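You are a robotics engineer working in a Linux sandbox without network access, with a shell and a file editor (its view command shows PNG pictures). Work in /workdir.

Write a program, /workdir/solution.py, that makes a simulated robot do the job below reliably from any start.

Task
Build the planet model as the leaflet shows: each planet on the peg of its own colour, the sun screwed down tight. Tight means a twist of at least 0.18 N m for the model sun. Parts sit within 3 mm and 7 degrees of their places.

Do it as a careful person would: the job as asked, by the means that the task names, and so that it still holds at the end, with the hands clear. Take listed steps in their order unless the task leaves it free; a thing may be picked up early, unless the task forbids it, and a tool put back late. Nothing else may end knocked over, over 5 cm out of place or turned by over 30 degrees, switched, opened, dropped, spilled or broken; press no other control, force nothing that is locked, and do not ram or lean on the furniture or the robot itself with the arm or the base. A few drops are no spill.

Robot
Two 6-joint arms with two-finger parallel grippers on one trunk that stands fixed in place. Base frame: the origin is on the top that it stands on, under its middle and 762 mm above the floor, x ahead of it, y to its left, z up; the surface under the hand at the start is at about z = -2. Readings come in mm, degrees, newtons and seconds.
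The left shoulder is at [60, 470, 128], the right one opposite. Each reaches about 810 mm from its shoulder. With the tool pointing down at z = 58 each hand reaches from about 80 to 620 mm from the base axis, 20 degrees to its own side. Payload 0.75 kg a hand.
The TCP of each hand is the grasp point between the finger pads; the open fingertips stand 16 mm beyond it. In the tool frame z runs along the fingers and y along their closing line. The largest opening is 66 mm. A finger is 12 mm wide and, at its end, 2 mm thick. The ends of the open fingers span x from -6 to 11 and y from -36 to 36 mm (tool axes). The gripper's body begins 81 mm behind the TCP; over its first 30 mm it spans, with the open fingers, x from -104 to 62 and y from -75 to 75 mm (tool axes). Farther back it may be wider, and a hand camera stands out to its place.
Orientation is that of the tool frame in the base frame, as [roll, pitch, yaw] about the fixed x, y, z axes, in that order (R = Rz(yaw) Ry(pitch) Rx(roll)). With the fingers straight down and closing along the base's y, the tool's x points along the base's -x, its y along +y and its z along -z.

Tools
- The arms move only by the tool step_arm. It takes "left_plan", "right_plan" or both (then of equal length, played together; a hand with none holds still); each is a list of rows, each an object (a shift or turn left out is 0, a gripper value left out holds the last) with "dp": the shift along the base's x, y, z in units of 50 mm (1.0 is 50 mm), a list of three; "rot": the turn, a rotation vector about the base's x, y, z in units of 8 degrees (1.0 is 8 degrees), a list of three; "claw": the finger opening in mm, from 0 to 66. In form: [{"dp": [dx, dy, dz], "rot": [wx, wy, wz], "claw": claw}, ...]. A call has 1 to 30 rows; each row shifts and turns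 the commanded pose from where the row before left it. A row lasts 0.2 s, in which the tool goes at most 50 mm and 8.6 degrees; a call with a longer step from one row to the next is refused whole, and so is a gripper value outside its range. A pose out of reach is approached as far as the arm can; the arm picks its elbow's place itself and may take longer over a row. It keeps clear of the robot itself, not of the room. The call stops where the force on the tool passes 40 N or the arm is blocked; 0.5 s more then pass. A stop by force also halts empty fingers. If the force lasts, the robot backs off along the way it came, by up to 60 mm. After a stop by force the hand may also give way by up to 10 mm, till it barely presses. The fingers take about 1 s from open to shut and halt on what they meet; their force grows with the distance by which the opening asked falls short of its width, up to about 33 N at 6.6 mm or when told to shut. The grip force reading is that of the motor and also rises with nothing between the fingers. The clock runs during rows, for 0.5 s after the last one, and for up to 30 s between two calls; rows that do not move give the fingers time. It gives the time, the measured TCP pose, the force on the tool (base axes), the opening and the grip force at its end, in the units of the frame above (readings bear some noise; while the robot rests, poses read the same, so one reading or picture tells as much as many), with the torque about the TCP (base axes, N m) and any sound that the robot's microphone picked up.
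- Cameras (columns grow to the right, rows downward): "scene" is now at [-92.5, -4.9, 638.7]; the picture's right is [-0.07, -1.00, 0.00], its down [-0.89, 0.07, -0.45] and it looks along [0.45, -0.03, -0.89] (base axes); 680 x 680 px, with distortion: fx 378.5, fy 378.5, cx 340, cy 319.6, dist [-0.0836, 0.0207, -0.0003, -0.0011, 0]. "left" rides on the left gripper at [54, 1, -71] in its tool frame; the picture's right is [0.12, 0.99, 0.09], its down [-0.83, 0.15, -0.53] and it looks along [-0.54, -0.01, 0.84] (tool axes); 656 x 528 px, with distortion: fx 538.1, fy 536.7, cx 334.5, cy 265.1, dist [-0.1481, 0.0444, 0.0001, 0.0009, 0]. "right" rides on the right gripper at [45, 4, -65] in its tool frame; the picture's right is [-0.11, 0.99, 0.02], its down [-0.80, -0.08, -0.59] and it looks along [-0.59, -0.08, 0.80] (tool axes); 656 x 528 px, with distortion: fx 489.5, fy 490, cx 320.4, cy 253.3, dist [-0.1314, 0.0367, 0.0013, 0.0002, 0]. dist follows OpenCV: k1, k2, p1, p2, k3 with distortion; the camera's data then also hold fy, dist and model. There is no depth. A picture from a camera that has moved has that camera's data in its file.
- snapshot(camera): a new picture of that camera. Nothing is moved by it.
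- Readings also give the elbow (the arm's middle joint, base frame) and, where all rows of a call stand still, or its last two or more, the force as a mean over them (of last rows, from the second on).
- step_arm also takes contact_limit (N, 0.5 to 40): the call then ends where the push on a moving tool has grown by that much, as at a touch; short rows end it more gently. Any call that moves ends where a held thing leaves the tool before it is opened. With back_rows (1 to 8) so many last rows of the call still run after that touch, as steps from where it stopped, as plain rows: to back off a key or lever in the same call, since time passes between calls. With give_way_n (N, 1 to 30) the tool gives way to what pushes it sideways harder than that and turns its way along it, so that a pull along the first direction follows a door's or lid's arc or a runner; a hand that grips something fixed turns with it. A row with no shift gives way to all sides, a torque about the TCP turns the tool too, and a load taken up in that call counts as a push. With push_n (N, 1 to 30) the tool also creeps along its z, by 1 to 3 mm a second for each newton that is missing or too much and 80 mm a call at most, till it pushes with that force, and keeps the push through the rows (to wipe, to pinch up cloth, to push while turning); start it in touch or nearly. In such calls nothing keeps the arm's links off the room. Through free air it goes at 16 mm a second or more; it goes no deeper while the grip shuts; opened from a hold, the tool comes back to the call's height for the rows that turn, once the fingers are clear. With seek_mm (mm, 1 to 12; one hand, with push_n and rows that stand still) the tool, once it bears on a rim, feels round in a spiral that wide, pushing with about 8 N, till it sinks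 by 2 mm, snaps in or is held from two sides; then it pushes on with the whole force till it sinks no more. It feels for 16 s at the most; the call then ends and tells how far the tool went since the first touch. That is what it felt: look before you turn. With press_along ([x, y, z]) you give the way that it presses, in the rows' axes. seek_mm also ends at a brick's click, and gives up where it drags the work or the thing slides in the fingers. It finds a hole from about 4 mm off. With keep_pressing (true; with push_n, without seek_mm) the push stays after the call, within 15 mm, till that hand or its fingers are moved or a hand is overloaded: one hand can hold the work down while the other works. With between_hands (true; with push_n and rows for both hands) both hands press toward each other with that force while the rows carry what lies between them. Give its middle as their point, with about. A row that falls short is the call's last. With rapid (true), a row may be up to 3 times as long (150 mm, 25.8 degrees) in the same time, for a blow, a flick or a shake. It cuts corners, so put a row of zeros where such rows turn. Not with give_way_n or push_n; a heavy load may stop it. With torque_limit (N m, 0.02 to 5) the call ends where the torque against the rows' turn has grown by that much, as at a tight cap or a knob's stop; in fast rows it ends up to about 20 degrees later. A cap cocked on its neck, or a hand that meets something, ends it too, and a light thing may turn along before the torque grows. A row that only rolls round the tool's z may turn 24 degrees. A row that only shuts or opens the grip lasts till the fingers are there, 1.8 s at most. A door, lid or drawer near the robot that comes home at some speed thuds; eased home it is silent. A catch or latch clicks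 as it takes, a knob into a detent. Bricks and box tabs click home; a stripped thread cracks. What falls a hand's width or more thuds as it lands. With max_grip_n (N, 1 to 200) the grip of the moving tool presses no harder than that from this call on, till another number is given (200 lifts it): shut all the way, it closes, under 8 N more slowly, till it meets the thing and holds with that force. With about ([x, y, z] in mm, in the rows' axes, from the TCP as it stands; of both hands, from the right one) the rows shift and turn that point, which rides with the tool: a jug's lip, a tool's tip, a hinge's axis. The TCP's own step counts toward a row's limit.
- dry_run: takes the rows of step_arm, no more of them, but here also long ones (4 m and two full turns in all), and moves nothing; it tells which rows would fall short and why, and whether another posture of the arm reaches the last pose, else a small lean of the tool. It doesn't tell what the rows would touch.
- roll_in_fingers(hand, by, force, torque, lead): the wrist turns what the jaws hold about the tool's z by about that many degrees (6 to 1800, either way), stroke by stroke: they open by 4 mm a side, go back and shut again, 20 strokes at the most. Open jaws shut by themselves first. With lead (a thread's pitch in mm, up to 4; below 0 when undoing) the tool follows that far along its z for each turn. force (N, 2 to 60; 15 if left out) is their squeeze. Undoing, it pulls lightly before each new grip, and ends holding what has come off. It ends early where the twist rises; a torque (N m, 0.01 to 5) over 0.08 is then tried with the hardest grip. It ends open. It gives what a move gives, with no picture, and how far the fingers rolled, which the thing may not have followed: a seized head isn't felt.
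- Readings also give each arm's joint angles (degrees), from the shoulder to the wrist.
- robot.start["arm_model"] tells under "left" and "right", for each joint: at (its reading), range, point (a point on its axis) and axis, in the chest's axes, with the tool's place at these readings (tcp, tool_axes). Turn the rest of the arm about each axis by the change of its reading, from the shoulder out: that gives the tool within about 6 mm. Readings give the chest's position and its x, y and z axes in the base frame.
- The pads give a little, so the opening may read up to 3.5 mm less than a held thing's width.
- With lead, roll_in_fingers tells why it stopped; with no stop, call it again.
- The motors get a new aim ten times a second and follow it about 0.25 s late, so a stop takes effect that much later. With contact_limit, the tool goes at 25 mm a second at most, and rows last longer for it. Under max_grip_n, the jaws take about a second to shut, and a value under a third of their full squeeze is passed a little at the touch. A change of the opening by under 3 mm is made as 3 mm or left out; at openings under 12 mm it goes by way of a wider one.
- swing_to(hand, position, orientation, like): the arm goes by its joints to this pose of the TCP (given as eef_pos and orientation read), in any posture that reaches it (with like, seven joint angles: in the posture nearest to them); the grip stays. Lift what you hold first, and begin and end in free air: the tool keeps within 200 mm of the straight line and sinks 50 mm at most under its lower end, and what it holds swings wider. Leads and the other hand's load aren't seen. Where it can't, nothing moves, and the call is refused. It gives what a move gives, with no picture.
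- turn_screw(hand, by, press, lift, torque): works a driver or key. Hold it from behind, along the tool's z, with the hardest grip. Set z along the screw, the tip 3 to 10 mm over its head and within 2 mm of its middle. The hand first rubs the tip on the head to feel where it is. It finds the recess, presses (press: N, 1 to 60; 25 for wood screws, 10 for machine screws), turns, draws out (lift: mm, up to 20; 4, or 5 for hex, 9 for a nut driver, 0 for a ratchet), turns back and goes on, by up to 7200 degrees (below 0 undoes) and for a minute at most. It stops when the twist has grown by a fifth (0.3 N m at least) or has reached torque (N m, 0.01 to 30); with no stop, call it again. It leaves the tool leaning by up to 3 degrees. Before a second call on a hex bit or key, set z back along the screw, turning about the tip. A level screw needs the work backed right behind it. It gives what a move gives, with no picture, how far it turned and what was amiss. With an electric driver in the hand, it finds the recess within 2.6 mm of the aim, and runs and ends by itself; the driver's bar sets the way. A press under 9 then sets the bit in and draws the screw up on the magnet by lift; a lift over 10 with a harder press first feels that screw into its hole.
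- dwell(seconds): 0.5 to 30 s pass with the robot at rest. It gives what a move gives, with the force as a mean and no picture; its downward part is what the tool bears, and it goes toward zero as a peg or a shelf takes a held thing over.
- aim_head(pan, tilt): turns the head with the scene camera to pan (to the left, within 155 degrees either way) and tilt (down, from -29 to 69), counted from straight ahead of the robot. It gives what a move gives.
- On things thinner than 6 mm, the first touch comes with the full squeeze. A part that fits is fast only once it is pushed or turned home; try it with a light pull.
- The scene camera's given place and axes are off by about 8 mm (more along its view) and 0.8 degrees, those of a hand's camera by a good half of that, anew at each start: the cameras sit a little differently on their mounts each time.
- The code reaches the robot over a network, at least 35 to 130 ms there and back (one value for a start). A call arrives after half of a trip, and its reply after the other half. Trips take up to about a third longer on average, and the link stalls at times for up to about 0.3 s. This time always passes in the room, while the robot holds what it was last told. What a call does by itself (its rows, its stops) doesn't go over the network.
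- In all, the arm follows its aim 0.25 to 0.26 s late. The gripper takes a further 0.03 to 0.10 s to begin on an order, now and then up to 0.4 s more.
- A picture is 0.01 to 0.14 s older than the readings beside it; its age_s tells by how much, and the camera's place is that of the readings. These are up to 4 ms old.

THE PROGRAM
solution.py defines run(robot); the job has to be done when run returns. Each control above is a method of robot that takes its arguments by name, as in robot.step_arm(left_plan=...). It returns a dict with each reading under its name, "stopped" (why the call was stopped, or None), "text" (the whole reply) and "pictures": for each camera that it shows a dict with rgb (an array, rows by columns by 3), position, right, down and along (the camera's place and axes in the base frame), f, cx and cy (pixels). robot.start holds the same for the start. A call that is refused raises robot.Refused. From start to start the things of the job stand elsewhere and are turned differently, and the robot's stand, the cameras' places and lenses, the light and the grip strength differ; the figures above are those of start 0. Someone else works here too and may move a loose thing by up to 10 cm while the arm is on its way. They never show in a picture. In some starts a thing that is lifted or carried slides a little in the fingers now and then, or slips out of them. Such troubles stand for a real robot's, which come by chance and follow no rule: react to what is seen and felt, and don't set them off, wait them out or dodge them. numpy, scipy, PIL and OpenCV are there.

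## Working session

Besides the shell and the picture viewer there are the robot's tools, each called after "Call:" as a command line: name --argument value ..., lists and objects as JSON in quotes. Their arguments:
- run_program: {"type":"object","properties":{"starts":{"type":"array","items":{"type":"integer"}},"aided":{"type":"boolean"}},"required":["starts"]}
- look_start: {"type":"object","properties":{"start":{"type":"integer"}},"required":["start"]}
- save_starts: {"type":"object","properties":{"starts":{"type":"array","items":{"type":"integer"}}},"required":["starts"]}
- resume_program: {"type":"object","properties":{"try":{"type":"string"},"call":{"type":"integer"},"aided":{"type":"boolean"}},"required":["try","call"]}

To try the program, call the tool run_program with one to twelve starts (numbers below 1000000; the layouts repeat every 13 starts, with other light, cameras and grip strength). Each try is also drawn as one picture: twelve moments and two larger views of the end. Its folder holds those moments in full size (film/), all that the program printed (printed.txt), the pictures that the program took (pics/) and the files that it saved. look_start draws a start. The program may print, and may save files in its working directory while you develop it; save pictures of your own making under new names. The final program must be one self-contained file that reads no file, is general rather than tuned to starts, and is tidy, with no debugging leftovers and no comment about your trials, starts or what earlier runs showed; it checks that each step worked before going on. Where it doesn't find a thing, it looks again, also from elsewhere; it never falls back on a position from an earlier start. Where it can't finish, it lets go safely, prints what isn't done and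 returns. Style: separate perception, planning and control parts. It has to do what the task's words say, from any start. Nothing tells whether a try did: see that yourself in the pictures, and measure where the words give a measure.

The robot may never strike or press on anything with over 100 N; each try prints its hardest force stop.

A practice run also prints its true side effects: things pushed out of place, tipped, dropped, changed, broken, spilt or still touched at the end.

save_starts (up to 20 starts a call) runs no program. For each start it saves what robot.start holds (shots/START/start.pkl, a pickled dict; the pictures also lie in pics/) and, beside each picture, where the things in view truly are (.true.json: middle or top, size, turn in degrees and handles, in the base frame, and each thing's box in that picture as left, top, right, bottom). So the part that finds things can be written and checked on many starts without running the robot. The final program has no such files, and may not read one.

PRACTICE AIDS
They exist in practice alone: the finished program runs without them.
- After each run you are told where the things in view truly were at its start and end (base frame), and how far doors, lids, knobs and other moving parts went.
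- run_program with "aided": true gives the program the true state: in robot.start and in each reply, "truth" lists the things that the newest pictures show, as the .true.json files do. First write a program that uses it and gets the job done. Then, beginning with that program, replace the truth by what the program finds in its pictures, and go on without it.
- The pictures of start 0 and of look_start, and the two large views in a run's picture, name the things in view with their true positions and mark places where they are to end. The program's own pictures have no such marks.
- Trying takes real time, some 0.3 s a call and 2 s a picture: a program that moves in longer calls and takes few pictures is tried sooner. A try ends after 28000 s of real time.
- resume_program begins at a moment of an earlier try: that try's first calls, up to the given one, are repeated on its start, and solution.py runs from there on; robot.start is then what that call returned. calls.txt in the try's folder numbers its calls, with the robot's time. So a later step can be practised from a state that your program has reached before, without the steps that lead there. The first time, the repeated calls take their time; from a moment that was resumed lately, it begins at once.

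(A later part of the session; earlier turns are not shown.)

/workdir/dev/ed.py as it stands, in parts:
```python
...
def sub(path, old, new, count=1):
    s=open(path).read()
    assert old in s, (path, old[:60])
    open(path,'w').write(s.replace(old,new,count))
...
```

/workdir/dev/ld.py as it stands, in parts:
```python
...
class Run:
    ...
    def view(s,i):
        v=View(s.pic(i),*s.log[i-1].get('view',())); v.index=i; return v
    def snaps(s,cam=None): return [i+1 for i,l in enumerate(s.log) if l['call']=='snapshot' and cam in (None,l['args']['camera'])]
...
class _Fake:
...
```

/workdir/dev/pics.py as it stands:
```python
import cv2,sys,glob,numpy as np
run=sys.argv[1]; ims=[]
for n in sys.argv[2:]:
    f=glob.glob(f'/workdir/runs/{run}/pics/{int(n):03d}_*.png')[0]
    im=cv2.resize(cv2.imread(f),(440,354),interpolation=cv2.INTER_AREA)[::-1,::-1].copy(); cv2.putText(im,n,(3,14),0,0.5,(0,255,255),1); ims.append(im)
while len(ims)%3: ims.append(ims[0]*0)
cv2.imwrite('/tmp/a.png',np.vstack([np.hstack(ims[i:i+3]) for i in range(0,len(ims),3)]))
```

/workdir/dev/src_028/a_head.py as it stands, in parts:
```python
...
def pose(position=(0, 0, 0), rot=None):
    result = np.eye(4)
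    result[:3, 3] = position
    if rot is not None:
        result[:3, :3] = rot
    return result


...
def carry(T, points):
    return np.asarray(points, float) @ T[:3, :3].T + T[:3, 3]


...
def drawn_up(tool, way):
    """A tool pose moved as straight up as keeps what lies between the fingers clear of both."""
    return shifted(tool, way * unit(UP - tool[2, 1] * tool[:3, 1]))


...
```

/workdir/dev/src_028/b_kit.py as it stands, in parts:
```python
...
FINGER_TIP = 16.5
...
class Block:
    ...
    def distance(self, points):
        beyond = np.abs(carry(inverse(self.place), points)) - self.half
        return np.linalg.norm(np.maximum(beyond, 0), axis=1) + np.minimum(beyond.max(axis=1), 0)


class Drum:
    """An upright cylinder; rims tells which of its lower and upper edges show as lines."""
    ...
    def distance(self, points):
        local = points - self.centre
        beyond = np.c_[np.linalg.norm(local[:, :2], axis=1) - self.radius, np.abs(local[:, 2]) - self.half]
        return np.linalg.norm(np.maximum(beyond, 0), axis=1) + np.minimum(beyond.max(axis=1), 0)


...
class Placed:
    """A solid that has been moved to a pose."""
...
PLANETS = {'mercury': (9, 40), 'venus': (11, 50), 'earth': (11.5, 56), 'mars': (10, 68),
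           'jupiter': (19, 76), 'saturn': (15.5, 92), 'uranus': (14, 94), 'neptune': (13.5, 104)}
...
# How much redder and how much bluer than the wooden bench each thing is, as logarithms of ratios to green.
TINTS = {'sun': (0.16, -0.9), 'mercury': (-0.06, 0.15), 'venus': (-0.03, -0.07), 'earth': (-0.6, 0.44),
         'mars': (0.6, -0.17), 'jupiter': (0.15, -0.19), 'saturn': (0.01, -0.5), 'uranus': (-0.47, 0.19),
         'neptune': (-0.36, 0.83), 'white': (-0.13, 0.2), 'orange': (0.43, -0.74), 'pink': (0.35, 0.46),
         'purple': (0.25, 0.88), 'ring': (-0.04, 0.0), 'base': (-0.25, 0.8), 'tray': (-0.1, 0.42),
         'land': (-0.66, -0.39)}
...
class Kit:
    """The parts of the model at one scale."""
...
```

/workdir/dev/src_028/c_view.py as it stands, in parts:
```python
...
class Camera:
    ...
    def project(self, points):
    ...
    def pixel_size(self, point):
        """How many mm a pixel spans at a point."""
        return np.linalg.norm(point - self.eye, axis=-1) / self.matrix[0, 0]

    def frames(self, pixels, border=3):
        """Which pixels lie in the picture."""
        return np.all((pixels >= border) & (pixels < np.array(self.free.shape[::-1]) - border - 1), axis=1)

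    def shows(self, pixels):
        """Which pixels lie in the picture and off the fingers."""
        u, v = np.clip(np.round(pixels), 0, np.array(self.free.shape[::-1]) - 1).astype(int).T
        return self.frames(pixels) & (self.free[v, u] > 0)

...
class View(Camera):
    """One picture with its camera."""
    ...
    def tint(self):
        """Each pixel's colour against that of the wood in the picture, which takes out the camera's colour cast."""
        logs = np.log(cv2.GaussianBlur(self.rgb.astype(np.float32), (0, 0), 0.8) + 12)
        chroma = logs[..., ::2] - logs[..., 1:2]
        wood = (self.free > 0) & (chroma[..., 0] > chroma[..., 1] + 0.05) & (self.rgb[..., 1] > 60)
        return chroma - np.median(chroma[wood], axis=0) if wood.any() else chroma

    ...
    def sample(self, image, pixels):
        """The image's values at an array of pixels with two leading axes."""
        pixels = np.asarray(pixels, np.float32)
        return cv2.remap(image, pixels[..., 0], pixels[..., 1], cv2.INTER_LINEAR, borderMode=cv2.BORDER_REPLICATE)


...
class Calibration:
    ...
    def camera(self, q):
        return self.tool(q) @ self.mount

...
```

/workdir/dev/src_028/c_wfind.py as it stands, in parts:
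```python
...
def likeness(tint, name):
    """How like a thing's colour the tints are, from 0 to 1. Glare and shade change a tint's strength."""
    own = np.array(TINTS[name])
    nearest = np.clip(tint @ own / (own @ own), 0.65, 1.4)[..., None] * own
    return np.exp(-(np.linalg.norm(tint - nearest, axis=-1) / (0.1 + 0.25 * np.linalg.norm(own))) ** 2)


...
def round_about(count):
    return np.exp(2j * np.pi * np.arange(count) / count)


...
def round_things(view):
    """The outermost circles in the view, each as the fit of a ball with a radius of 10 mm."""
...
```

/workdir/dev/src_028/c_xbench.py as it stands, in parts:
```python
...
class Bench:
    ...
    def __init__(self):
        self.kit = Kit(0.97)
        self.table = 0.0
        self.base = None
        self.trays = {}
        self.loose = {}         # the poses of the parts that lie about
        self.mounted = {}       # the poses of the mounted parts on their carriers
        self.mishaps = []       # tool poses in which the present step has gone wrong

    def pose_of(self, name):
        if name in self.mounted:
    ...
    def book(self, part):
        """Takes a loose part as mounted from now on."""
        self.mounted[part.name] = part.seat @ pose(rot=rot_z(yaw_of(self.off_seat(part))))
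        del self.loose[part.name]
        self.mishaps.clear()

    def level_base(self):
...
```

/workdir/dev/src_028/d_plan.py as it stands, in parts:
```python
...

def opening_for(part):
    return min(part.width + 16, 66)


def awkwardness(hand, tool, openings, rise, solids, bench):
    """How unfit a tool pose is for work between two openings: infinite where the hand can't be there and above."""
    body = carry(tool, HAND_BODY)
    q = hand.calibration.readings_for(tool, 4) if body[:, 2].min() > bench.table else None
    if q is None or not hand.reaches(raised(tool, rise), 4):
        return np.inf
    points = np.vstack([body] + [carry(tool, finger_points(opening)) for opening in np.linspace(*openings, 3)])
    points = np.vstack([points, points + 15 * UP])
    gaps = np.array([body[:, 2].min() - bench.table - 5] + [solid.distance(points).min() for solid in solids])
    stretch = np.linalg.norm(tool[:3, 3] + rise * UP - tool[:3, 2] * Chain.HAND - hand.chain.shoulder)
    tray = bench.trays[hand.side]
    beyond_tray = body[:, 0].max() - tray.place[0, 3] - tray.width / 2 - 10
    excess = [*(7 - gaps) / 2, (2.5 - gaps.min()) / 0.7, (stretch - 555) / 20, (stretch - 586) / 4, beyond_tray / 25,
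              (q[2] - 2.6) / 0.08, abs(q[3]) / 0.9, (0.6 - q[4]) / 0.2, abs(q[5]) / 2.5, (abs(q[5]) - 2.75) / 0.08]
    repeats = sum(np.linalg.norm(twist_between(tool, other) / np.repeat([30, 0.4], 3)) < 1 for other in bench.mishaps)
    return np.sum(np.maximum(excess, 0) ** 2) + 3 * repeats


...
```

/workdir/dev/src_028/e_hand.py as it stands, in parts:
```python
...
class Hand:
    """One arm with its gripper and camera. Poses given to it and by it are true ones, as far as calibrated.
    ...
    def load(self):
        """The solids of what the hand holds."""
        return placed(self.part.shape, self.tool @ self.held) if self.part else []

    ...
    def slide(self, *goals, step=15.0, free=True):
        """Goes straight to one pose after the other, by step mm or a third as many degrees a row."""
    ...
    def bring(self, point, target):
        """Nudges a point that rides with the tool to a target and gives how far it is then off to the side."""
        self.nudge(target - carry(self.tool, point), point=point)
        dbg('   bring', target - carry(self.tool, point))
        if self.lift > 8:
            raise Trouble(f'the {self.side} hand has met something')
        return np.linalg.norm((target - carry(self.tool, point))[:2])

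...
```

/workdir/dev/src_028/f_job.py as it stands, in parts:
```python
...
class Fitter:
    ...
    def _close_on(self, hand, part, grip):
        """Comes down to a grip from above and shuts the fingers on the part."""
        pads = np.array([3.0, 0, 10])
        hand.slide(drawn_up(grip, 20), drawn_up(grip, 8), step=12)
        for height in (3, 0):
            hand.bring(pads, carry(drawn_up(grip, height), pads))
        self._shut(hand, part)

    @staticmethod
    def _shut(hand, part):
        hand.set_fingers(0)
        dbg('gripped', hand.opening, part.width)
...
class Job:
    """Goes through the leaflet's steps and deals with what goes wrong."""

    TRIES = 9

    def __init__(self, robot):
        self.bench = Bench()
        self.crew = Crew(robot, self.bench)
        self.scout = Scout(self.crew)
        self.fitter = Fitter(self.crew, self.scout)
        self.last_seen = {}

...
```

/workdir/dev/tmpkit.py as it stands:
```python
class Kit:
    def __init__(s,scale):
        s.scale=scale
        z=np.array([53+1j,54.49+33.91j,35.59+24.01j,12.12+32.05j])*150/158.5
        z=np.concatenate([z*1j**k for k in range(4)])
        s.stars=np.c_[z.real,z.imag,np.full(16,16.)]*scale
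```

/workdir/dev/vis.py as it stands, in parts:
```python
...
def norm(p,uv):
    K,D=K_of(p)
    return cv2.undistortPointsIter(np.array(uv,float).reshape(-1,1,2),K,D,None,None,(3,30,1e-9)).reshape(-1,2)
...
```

Call:
save_starts --starts '[1001,1002,1003,1004,1005,1006,1007,1008,1009,1010,1011,1012,1013,1014,1015,1016,1017,1018,1019,1020]'

```text
shots/1001: start.pkl, pics/000_scene.true.json, pics/000_right.true.json, pics/000_left.true.json
shots/1002: start.pkl, pics/000_scene.true.json, pics/000_right.true.json, pics/000_left.true.json
shots/1003: start.pkl, pics/000_scene.true.json, pics/000_right.true.json, pics/000_left.true.json
shots/1004: start.pkl, pics/000_scene.true.json, pics/000_right.true.json, pics/000_left.true.json
shots/1005: start.pkl, pics/000_scene.true.json, pics/000_right.true.json, pics/000_left.true.json
shots/1006: start.pkl, pics/000_scene.true.json, pics/000_right.true.json, pics/000_left.true.json
shots/1007: start.pkl, pics/000_scene.true.json, pics/000_right.true.json, pics/000_left.true.json
shots/1008: start.pkl, pics/000_scene.true.json, pics/000_right.true.json, pics/000_left.true.json
shots/1009: start.pkl, pics/000_scene.true.json, pics/000_right.true.json, pics/000_left.true.json
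shots/1010: start.pkl, pics/000_scene.true.json, pics/000_right.true.json, pics/000_left.true.json
shots/1011: start.pkl, pics/000_scene.true.json, pics/000_right.true.json, pics/000_left.true.json
shots/1012: start.pkl, pics/000_scene.true.json, pics/000_right.true.json, pics/000_left.true.json
shots/1013: start.pkl, pics/000_scene.true.json, pics/000_right.true.json, pics/000_left.true.json
shots/1014: start.pkl, pics/000_scene.true.json, pics/000_right.true.json, pics/000_left.true.json
shots/1015: start.pkl, pics/000_scene.true.json, pics/000_right.true.json, pics/000_left.true.json
shots/1016: start.pkl, pics/000_scene.true.json, pics/000_right.true.json, pics/000_left.true.json
shots/1017: start.pkl, pics/000_scene.true.json, pics/000_right.true.json, pics/000_left.true.json
shots/1018: start.pkl, pics/000_scene.true.json, pics/000_right.true.json, pics/000_left.true.json
shots/1019: start.pkl, pics/000_scene.true.json, pics/000_right.true.json, pics/000_left.true.json
shots/1020: start.pkl, pics/000_scene.true.json, pics/000_right.true.json, pics/000_left.true.json
```

```bash
cd /workdir; cat > /tmp/t.py <<'E'
import cv2,glob,numpy as np,json
ims=[]
for n in range(1001,1021):
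    for c in ('left','right'):
        im=cv2.resize(cv2.imread(f'/workdir/shots/{n}/pics/000_{c}.png'),(190,153),interpolation=cv2.INTER_AREA)[::-1,::-1].copy(); ims.append(im)
cv2.imwrite('/tmp/a.png',np.vstack([np.hstack(ims[i:i+8]) for i in range(0,len(ims),8)]))
print(open('/workdir/shots/1001/pics/000_right.true.json').read()[:600])
E
python /tmp/t.py
```

```text
{"time_s": 0.0, "things": [{"name": "star base", "centre": [290.0, -23.0, 39.0], "size": [148.0, 148.0, 81.0], "yaw": -55.0, "tilt": 0, "foot_top_z": [-2.0, 79.0]}, {"name": "white orbit arm", "centre": [214.0, 232.0, 22.0], "size": [210.0, 24.0, 22.0], "yaw": 89.0, "tilt": 4, "foot_top_z": [3.0, 41.0]}, {"name": "orange orbit arm", "centre": [263.0, 261.0, 22.0], "size": [181.0, 24.0, 22.0], "yaw": -86.0, "tilt": 0, "foot_top_z": [11.0, 33.0]}, {"name": "pink orbit arm", "centre": [311.0, 263.0, 22.0], "size": [137.0, 34.0, 22.0], "yaw": 89.0, "tilt": 0, "foot_top_z": [11.0, 33.0]}, {"name": 
```

View /tmp/a.png

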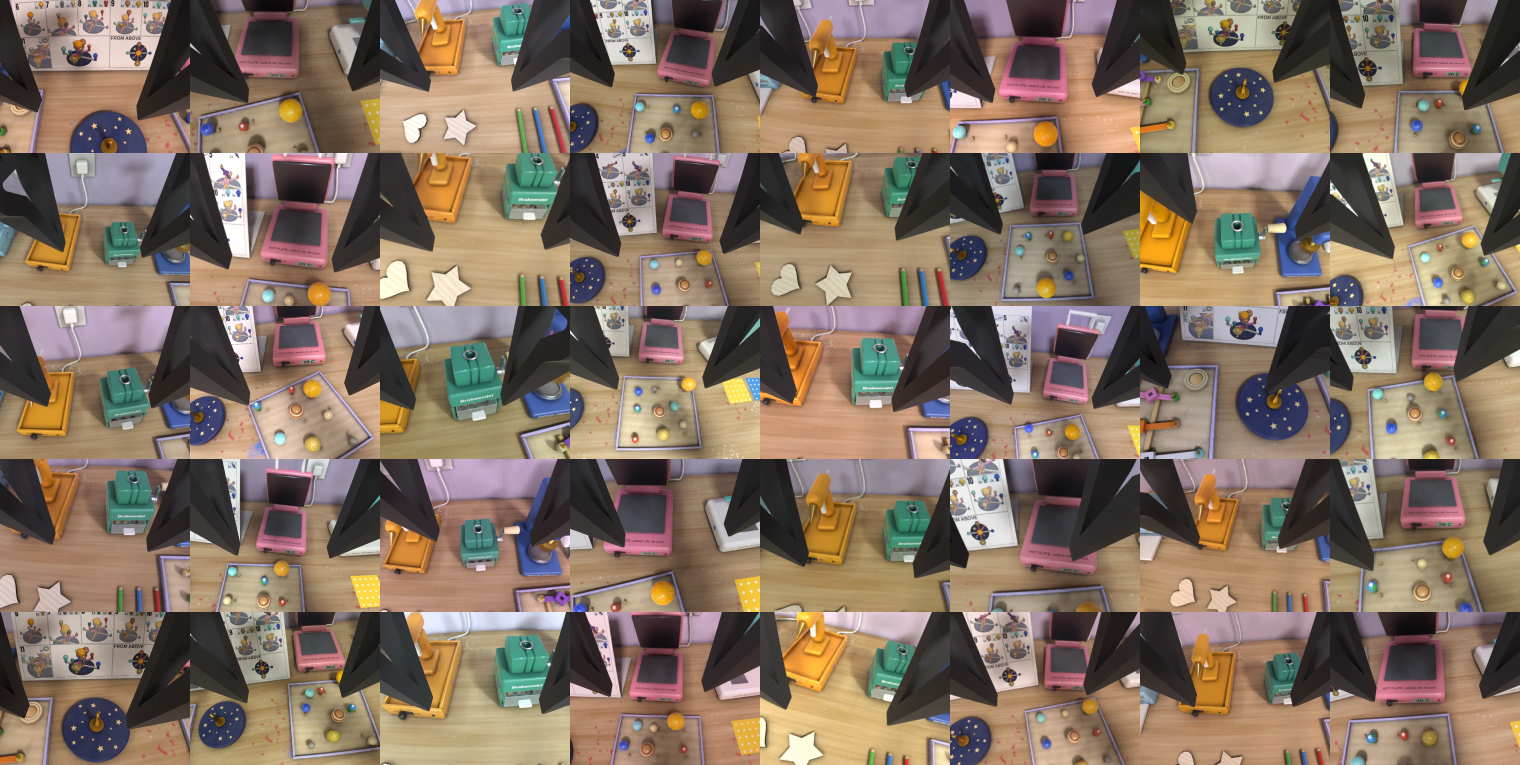

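```bash
cd /workdir && python - <<'E'
import json
d=json.load(open('/workdir/shots/1001/pics/000_right.true.json'))
print(d.keys()); print([t for t in d['things'] if 'sun' in t['name']]); print({k:str(v)[:300] for k,v in d.items() if k!='things'})
E
cat dev/t_find.py | head -50; ls runs | tr '\n' ' '
```

```text
dict_keys(['time_s', 'things'])
[{'name': 'model sun', 'centre': [365.0, -386.0, 38.0], 'size': [47.0, 47.0, 69.0], 'yaw': 50.0, 'tilt': 0, 'foot_top_z': [3.0, 72.0], 'box': [268, 105, 348, 187]}]
{'time_s': '0.0'}
exec(open('/workdir/dev/ld.py').read())
import time
TRUE={'base':'star base','sun':'model sun','ring':'planet ring',**{n:n+' orbit arm' for n in ARMS},**{n:'planet '+n for n in PLANETS}}
import json
ims=[]
for n in range(13):
    s=pickle.load(open(f'/workdir/shots/{n}/start.pkl','rb')); v=View(s['pictures']['scene']); t=time.time()
    tr=json.load(open(f'/workdir/shots/{n}/pics/000_scene.true.json')); tr={t['name']:t for t in (tr if isinstance(tr,list) else tr['things'])}
    b=spot_base(v,-3)
    T=[spot_tray([v],Tray(pose([320,y,-3]),L,h),130,30,18) for y,L,h in ((200,250,19),(-360,235,12))]
    print(n,b,tr['star base']['centre'],[(t.place[:2,3],round(np.degrees(yaw_of(t.place))),t.length) for t in T if t],round(time.time()-t,1))
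    ims.append(draw(v,[(t.walls,pose()) for t in T if t],(np.array([300,-70,0.]),480),400)[110:290])
sheet(ims,3)
002_start11 003_start0 004_start0 004_start5 004_start7 005_start13 005_start19 006_start14 006_start15 007_start7 008_start7 009_start7 010_start0 010_start1 010_start10 010_start11 010_start12 010_start2 010_start3 010_start4 010_start5 010_start6 010_start8 010_start9 011_start16 011_start20 011_start27 011_start32 012_start5 013_start5 014_start0 014_start11 014_start5 014_start7 015_start7 016_start7 017_start7 018_start7 019_start1 019_start2 019_start3 019_start4 020_start45 020_start47 020_start48 020_start49 021_start52 021_start57 021_start59 021_start62 021_start63 021_start64 022_start61 022_start68 022_start70 022_start75 022_start76 023_start75 024_start75 025_start75 026_start61 027_start75 028_start75 029_start101 029_start102 029_start103 029_start104 
```

```bash
cd /workdir && cat > dev/t_col.py <<'E'
exec(open('/workdir/dev/ld.py').read())
import sys
from multiprocessing import Pool
NAMES=['sun',*PLANETS]
def grab(v,fit):
    disc = np.outer([0.3, 0.55, 0.7, 0.82], round_about(12)).ravel() * 10
    px=v.project(fit.pose[:3,3] + np.c_[disc.real, disc.imag] @ v.camera[:3, :2].T); px=px[v.shows(px)]
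    return v.sample(cv2.GaussianBlur(v.rgb.astype(np.float32),(0,0),0.8),px[None])[0]
def one(key):
    out=[]
    if key.isdigit():
        s=pickle.load(open(f'/workdir/shots/{key}/start.pkl','rb'))
        h=Hand(_Fake(s),'right'); v=View(s['pictures']['right'],h.calibration.camera(h.q),h.tool,66)
        tr={t['name'].split()[-1]:t for t in json.load(open(f'/workdir/shots/{key}/pics/000_right.true.json'))['things'] if 'box' in t}
        balls={}
        for fit in round_things(v):
            p=v.project(fit.pose[:3,3])[0]; r=10/v.pixel_size(fit.pose[:3,3])
            for n in NAMES:
                if n in tr:
                    l,t,rr,b=tr[n]['box']
                    if l<p[0]<rr and t<p[1]<b and r>0.27*(rr-l): balls[n]=grab(v,fit)
        out.append((key,v.rgb[v.free>0][::37],balls,[n for n in NAMES if n in tr and n not in balls and tr[n]['box'][1]>2]))
    else:
        r=Run(key)
        if not r.notes.get('states'): return []
        S=r.notes['states'][0]; kit=Kit(S['scale'])
        for i in [i for i in r.snaps('right') if i<S['call']][10:]:
            v=r.view(i); balls={}
            if 'sun' not in S['loose'] or not v.frames(v.project(S['loose']['sun'][:3,3]))[0]: continue
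            for fit in round_things(v):
                p=v.project(fit.pose[:3,3])[0]; rad=10/v.pixel_size(fit.pose[:3,3])
                for n in NAMES:
                    if n in S['loose'] and np.linalg.norm(v.project(S['loose'][n][:3,3])[0]-p)<0.7*rad and rad*v.pixel_size(S['loose'][n][:3,3])>0.7*kit.parts[n].shape[0].radius: balls[n]=grab(v,fit)
            out.append((key,v.rgb[v.free>0][::37],balls,[])); break
    return out
if __name__=='__main__':
    cv2.setNumThreads(1)
    keys=os.listdir('/workdir/shots')+[k for k in os.listdir('/workdir/runs') if k[:3] in ('005','006','010','011','020','021','022')]
    old=pickle.load(open('/workdir/dev/cols.pkl','rb')) if os.path.exists('/workdir/dev/cols.pkl') else []
    keys=[k for k in keys if k not in {o[0] for o in old}]
    with Pool(2) as p: res=old+sum(p.map(one,keys),[])
    pickle.dump(res,open('/workdir/dev/cols.pkl','wb')); print(len(res),[(r[0],r[3]) for r in res if r[3]])
E
time OMP_NUM_THREADS=1 python dev/t_col.py
cat > /tmp/t.py <<'E'
exec(open('/workdir/dev/ld.py').read())
res=pickle.load(open('/workdir/dev/cols.pkl','rb'))
def ch(rgb):
    l=np.log(np.float32(rgb)+12); return l[...,::2]-l[...,1:2]
T={}
for k,bg,balls,_ in res:
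    c=ch(bg); w=(c[:,0]>c[:,1]+0.05)&(bg[:,1]>60); w0=np.median(c[w],0)
    for n,px in balls.items(): T.setdefault(n,[]).append(np.median(ch(px),0)-w0)
for n,t in T.items():
    t=np.array(t); l=np.sort(likeness(t,n)); print(n,len(t),TINTS[n],np.percentile(t,[0,10,50,90,100],axis=0).T.ravel(),l[:5])
E
python /tmp/t.py
```

```text
multiprocessing.pool.RemoteTraceback: 
"""
Traceback (most recent call last):
  File "/workdir/dev/t_col.py", line 24, in one
    r=Run(key)
  File "<string>", line 8, in __init__
FileNotFoundError: [Errno 2] No such file or directory: '/workdir/runs/005_start13/log.pkl'
"""

The above exception was the direct cause of the following exception:

Traceback (most recent call last):
  File "/workdir/dev/t_col.py", line 41, in <module>
    with Pool(2) as p: res=old+sum(p.map(one,keys),[])
                                   ~~~~~^^^^^^^^^^
FileNotFoundError: [Errno 2] No such file or directory: '/workdir/runs/005_start13/log.pkl'

real	0m58.767s
user	1m51.376s
sys	0m1.891s
Traceback (most recent call last):
  File "/tmp/t.py", line 2, in <module>
    res=pickle.load(open('/workdir/dev/cols.pkl','rb'))
                    ~~~~^^^^^^^^^^^^^^^^^^^^^^^^^^^^^^
FileNotFoundError: [Errno 2] No such file or directory: '/workdir/dev/cols.pkl'
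```

```bash
cd /workdir && ls runs/*/log.pkl | wc -l; df -h /workdir | tail -1; sed -i "s|if k\[:3\] in ('005','006','010','011','020','021','022')\]|if k[:3] in ('010','011','014','019','020','021','022') and os.path.exists(f'/workdir/runs/{k}/log.pkl')]|" dev/t_col.py; time OMP_NUM_THREADS=1 python dev/t_col.py 2>&1 | tail -5; python /tmp/t.py
```

```text
58
/dev/vda        252G  7.2G   75G   9% /
55 [('1016', ['uranus']), ('11', ['mercury']), ('1004', ['sun']), ('1017', ['sun'])]
sun 46 (0.16, -0.9) [ 0.01  0.09  0.14  0.17  0.22 -1.5  -1.34 -1.04 -0.78 -0.71] [0.57 0.66 0.71 0.75 0.82]
saturn 33 (0.01, -0.5) [-0.04 -0.02  0.01  0.03  0.06 -0.63 -0.58 -0.47 -0.37 -0.13] [0.46 0.95 0.96 0.97 0.98]
jupiter 46 (0.15, -0.19) [ 0.    0.11  0.14  0.19  0.23 -0.29 -0.24 -0.16 -0.08  0.  ] [0.38 0.57 0.59 0.67 0.68]
neptune 44 (-0.36, 0.83) [-0.53 -0.46 -0.39 -0.31 -0.09  0.3   0.75  0.84  0.9   0.96] [0.48 0.76 0.81 0.84 0.91]
uranus 49 (-0.47, 0.19) [-0.58 -0.55 -0.49 -0.43 -0.08  0.01  0.14  0.2   0.26  0.28] [0.3  0.36 0.81 0.85 0.89]
earth 41 (-0.6, 0.44) [-0.77 -0.75 -0.64 -0.57 -0.56  0.23  0.25  0.43  0.55  0.64] [0.57 0.58 0.59 0.74 0.74]
mars 44 (0.6, -0.17) [ 0.45  0.47  0.56  0.64  0.68 -0.35 -0.2  -0.07  0.05  0.07] [0.39 0.42 0.46 0.47 0.52]
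venus 43 (-0.03, -0.07) [-0.11 -0.07 -0.04 -0.01  0.   -0.12 -0.1  -0.06 -0.02  0.01] [0.56 0.61 0.76 0.84 0.85]
mercury 32 (-0.06, 0.15) [-0.1  -0.09 -0.07 -0.05 -0.01 -0.    0.13  0.16  0.2   0.21] [0.59 0.79 0.94 0.95 0.96]
real	1m15.634s
user	2m14.880s
sys	0m1.708s
```

```bash
cd /workdir && cat > /tmp/t.py <<'E'
import cv2,glob,numpy as np,os
rows=[]
for f in sorted(glob.glob('/workdir/shots/*/pics/000_*.png'))+sorted(glob.glob('/workdir/runs/02[0129]*/pics/000_*.png')):
    im=cv2.GaussianBlur(cv2.imread(f)[...,::-1],(0,0),1).astype(float)
    if 'scene' in f: continue
    im=im[:200].reshape(-1,3); w=(im[:,0]>im[:,2]*1.05)&(im[:,1]>60)
    m=np.median(im[w],0); rows.append((m[0],m[1],m[2],(im[w,0]>250).mean(),f.split('/')[3]+f[-9:-4]))
for key,name in ((lambda r:r[0],'red'),(lambda r:r[0]/r[2],'r/b'),(lambda r:r[0]/r[1],'r/g')):
    s=sorted(rows,key=key); print(name,len(s))
    for r in s[:4]+s[-5:]: print('   ',[round(float(x),2) for x in r[:4]],r[4])
E
python /tmp/t.py
```

```text
red 104
    [135.0, 119.0, 97.0, 0.0] 1007right
    [136.0, 117.0, 91.0, 0.0] 020_start45right
    [144.0, 128.0, 93.0, 0.0] 7_left
    [145.0, 132.0, 109.0, 0.0] 9right
    [208.0, 153.0, 118.0, 0.04] 1003right
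    [211.0, 164.0, 127.0, 0.04] 12right
    [221.0, 186.0, 127.0, 0.09] 1019_left
    [225.0, 175.0, 127.0, 0.02] 11_left
    [231.0, 188.0, 147.0, 0.03] 021_start59_left
r/b 104
    [156.0, 143.0, 122.0, 0.0] 022_start76right
    [200.0, 186.0, 153.0, 0.03] 7right
    [145.0, 132.0, 109.0, 0.0] 9right
    [155.0, 133.0, 115.0, 0.0] 1012_left
    [183.0, 150.0, 101.0, 0.08] 022_start70right
    [162.0, 133.0, 88.0, 0.0] 029_start104right
    [204.0, 145.0, 109.0, 0.04] 029_start103right
    [191.0, 154.0, 96.0, 0.0] 1_left
    [161.0, 126.0, 79.0, 0.0] 021_start52right
r/g 104
    [157.0, 147.0, 111.0, 0.0] 3right
    [200.0, 186.0, 153.0, 0.03] 7right
    [156.0, 143.0, 122.0, 0.0] 022_start76right
    [195.0, 178.0, 137.0, 0.0] 1018_left
    [204.0, 154.0, 122.0, 0.01] 1011_left
    [181.0, 136.0, 104.0, 0.0] 1001_left
    [174.0, 130.0, 99.0, 0.0] 1018right
    [208.0, 153.0, 118.0, 0.04] 1003right
    [204.0, 145.0, 109.0, 0.04] 029_start103right
```

```bash
cd /workdir && python - <<'E'
exec(open('/workdir/dev/ed.py').read())
sub('c_view.py','''        """Each pixel's colour against that of the wood in the picture, which takes out the camera's colour cast."""
''','''        """Each pixel's colour against that of the wood in the picture, which takes out the camera's colour cast.

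        It is bounded, since the ratio to a nearly empty channel means little.
        """
''')
sub('c_view.py','return chroma - np.median(chroma[wood], axis=0) if wood.any() else chroma','return np.clip(chroma - np.median(chroma[wood], axis=0) if wood.any() else chroma, -1.1, 1.1)')
sub('b_kit.py',"'sun': (0.16, -0.9), 'mercury': (-0.06, 0.15), 'venus': (-0.03, -0.07), 'earth': (-0.6, 0.44),","'sun': (0.14, -0.95), 'mercury': (-0.06, 0.15), 'venus': (-0.06, -0.07), 'earth': (-0.63, 0.44),")
sub('b_kit.py',"'mars': (0.6, -0.17)","'mars': (0.58, -0.14)")
E
grep -n "stop" runs/029_start104/calls.txt | head; ls runs/029_start104/pics | grep png | sort -n | awk -F_ '{printf "%s%s ", $1, substr($2,1,1)}' | fold -w 200; python - <<'E'
import json,glob
for f in sorted(glob.glob('/workdir/runs/029_start104/pics/*_right.json'),key=lambda f:int(f.split('/')[-1].split('_')[0])):
    n=int(f.split('/')[-1].split('_')[0]); p=json.load(open(f))
    if n>330: print(n,[int(x) for x in p['position']],end='; ')
E
```

```text
000l 000r 000s 004s 007r 009r 012r 014r 017r 019r 021r 024r 026r 029r 044r 046r 049r 052r 056l 058l 061l 063l 066l 068l 071l 073l 076l 079l 082l 084l 091l 094l 096l 111l 117l 120l 122l 129l 136l 138l 
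141l 143l 149l 152l 154l 174l 179l 181l 183l 190l 192l 195l 211l 216l 219l 221l 227l 229l 232l 241l 247l 250r 254r 257r 259r 261r 264r 266r 272r 286r 288r 295r 297r 299r 306r 312r 314r 317r 326r 333r 
341r 349r 356r 364r 371r 383r 386r 388r 390r 396r 398r 401r 412r 417r 419r 424r 426r 428r 430r 432r 434r 441r 443r 445r 454r 465r 470r 472r 474r 480r 482r 484r 491r 496r 498r 500r 506r 508r 510r 522r 
527r 529r 531r 537r 539r 541r 552r 558r 560r 562r 568r 574r 576r 578r 581r 583r 585r 587r 594r 596r 598r 601r 603r 605r 612r 614r 616r 618r 621r 623r 630r 632r 634r 636r 638r 640r 648r 650r 652r 654r 
656r 658r 665r 667r 670r 672r 674r 676r 682r 684r 686r 688r 691r 693r 699r 701r 703r 705r 707r 709r 711r 717r 730r 732r 738r 740r 742r 751r 756r 758r 761r 767r 769r 771r 778r 783r 785r 787r 789r 791r 
793r 799r 801r 803r 815r 820r 824l 826l 832l 834l 836l 847l 852l 854l 857l 859l 861l 333 [272, 42, 178]; 341 [272, 45, 177]; 349 [275, 43, 179]; 356 [273, 42, 175]; 364 [273, 43, 170]; 371 [275, 43, 172]; 383 [194, -2, 172]; 386 [201, -72, 279]; 388 [50, -322, 172]; 390 [88, -301, 126]; 396 [119, -281, 118]; 398 [120, -18, 177]; 401 [149, -28, 168]; 412 [147, -28, 147]; 417 [126, -36, 195]; 419 [143, -376, 182]; 424 [208, -73, 278]; 426 [149, -423, 311]; 428 [224, -349, 202]; 430 [253, -475, 200]; 432 [191, -317, 180]; 434 [216, -337, 136]; 441 [240, -360, 125]; 443 [233, 8, 188]; 445 [235, 5, 174]; 454 [235, 7, 174]; 465 [236, 9, 157]; 470 [221, 0, 202]; 472 [218, -264, 181]; 474 [219, -298, 136]; 480 [221, -327, 126]; 482 [193, 103, 178]; 484 [193, 103, 162]; 491 [193, 104, 148]; 496 [181, 119, 197]; 498 [264, -397, 170]; 500 [286, -360, 124]; 506 [301, -328, 114]; 508 [223, -99, 165]; 510 [227, -102, 155]; 522 [228, -100, 136]; 527 [214, -119, 182]; 529 [183, -401, 176]; 531 [205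, -375, 137]; 537 [233, -348, 121]; 539 [269, -72, 157]; 541 [268, -73, 152]; 552 [269, -71, 132]; 558 [257, -91, 178]; 560 [301, -434, 174]; 562 [256, -410, 128]; 568 [224, -380, 115]; 574 [210, -72, 284]; 576 [180, -269, 310]; 578 [265, -278, 311]; 581 [145, -313, 206]; 583 [220, -417, 205]; 585 [221, -334, 182]; 587 [218, -335, 139]; 594 [210, -74, 278]; 596 [137, -404, 310]; 598 [138, -321, 207]; 601 [212, -426, 205]; 603 [220, -334, 182]; 605 [216, -334, 138]; 612 [210, -74, 278]; 614 [139, -402, 310]; 616 [138, -320, 207]; 618 [212, -426, 205]; 621 [220, -334, 182]; 623 [215, -335, 139]; 630 [208, -70, 273]; 632 [138, -404, 309]; 634 [138, -319, 206]; 636 [212, -426, 204]; 638 [220, -333, 182]; 640 [217, -334, 140]; 648 [208, -75, 279]; 650 [138, -402, 312]; 652 [137, -319, 207]; 654 [213, -425, 205]; 656 [221, -334, 182]; 658 [217, -334, 139]; 665 [208, -69, 274]; 667 [136, -401, 308]; 670 [141, -317, 207]; 672 [216, -424, 204]; 674 [220, -333, 182]; 676 [216, -333, 138]; 682 [211, -74, 278]; 684 [138, -402, 309]; 686 [137, -320, 208]; 688 [212, -427, 205]; 691 [176, -357, 184]; 693 [182, -352, 140]; 699 [210, -74, 278]; 701 [137, -403, 310]; 703 [139, -320, 207]; 705 [212, -426, 205]; 707 [193, -355, 221]; 709 [184, -372, 181]; 711 [185, -368, 140]; 717 [191, -357, 126]; 730 [191, -336, 172]; 732 [212, -305, 129]; 738 [231, -273, 118]; 740 [210, 49, 167]; 742 [223, 56, 132]; 751 [223, 60, 117]; 756 [206, 46, 169]; 758 [326, -319, 177]; 761 [328, -289, 133]; 767 [328, -256, 124]; 769 [183, -138, 149]; 771 [183, -139, 138]; 778 [182, -139, 120]; 783 [177, -156, 168]; 785 [209, -74, 277]; 787 [130, -20, 323]; 789 [305, -92, 316]; 791 [33, -210, 181]; 793 [38, -209, 140]; 799 [42, -205, 126]; 801 [140, -46, 147]; 803 [141, -29, 137]; 815 [140, -30, 117]; 820 [136, -58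, 162]; 
```

```bash
cd /workdir && python dev/pics.py 029_start104 576 587 676 693 711 717 730 787 791; sed -n '488,500p' runs/029_start104/calls.txt
```

```text
488 928.2 s step_arm
489 928.3 s snapshot
490 930.5 s step_arm
491 931.9 s step_arm
492 933.3 s step_arm
493 934.7 s step_arm
494 936.1 s step_arm
495 937.7 s step_arm
496 939.0 s step_arm
497 940.6 s step_arm
498 942.4 s step_arm
499 943.8 s step_arm
500 943.9 s snapshot
```

View /tmp/a.png

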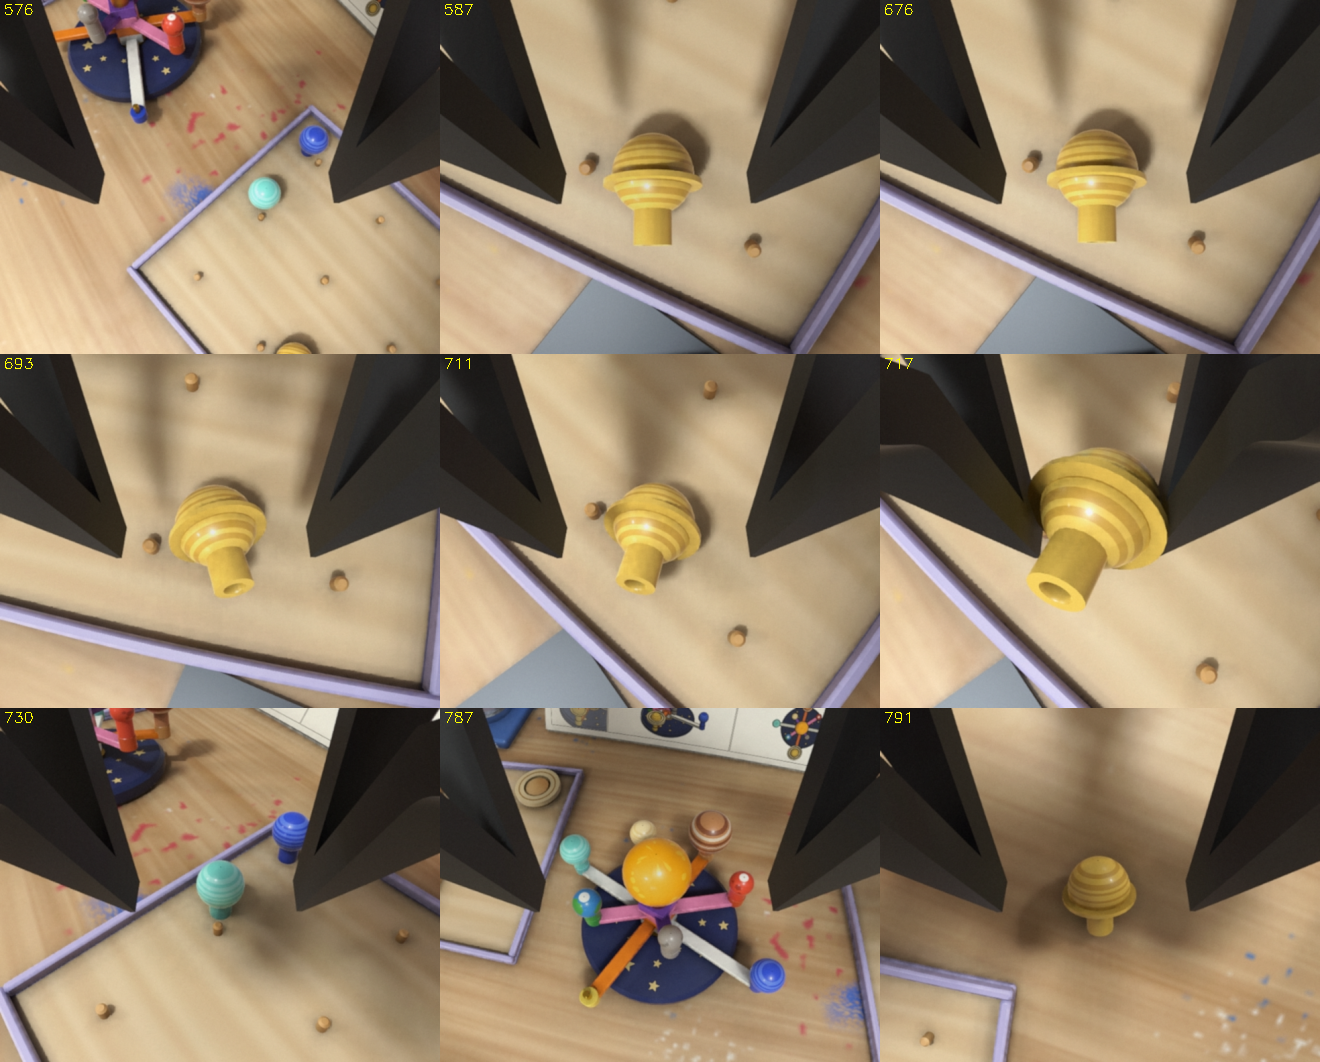

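```bash
cd /workdir && python - <<'E'
exec(open('/workdir/dev/ed.py').read())
sub('d_plan.py','''def opening_for(part):''','''def snags_under(tool, opening):
    """Stand-ins for whatever has stopped the fingertips in this pose."""
    return [Placed(Drum(0, 5, -10, 0), pose(carry(tool, [3.5, side * opening / 2, FINGER_TIP]))) for side in (-1, 1)]


def opening_for(part):''')
sub('d_plan.py','''    gaps = np.array([body[:, 2].min() - bench.table - 5] + [solid.distance(points).min() for solid in solids])
''','''    gaps = np.r_[body[:, 2].min() - bench.table - 5, [solid.distance(points).min() for solid in solids + bench.snags]]
''')
sub('c_xbench.py','''        self.mishaps = []       # tool poses in which the present step has gone wrong
''','''        self.mishaps = []       # tool poses in which the present step has gone wrong
        self.snags = []         # unseen things that the fingers have met in the present step
''')
sub('c_xbench.py','''        self.mishaps.clear()
''','''        self.mishaps, self.snags = [], []
''')
sub('f_job.py','''        hand.slide(drawn_up(grip, 20), drawn_up(grip, 8), step=12)
        for height in (3, 0):
            hand.bring(pads, carry(drawn_up(grip, height), pads))
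''','''        hand.slide(drawn_up(grip, 20), drawn_up(grip, 8), step=12)
        try:
            for height in (3, 0):
                hand.bring(pads, carry(drawn_up(grip, height), pads))
        except Trouble:
            self.bench.snags += snags_under(hand.tool, hand.opening)
            raise
''')
sub('e_hand.py','        if self.lift > 8:\n','        if self.lift > 8 and self.pressing > 2:\n')
sub('f_job.py','    TRIES = 9','    TRIES = 12')
E
grep -h -B3 "met something" runs/02*/dbg.txt | grep bring | cut -c1-80 | head -20; dev/mk.sh; cat dev/s.sh
```

```text
[392]    bring [-0.44 -0.17  0.25]
[393]    bring [-0.83 -0.21 -2.53]
[577]    bring [-0.29  0.67  0.27]
[578]    bring [-0.3   0.24 -2.38]
[716]    bring [-0.89 -0.73 -0.31]
[717]    bring [-0.44  0.08 -3.46]
[745]    bring [ 0.42 -0.25 -0.69]
[746]    bring [ 0.86 -0.01 -3.27]
[375]    bring [ 0.24  0.11 -0.21]
[376]    bring [ 0.03  0.05 -3.02]
[7]    bring [ 1.02  0.06 -0.29]
[8]    bring [ 0.93  1.65 -2.21]
[59]    bring [-2.47  4.25 -7.85]
[171]    bring [ 1.82  6.83 -2.83]
[172]    bring [ 1.9   8.96 -2.75]
#!/bin/bash
for d in /workdir/runs/$1_*; do echo "--- $(basename $d)"; /workdir/dev/d.sh $(basename $d) | grep -E "=====|lowered|TROUBLE|END" | sed 's/TROUBLE //; s/; the commanded.*//' | awk '/=====/{printf " %s%s:", $1,$3; next} /lowered/{printf "L"; next} {printf " {%s}", $0}'; echo; done
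```

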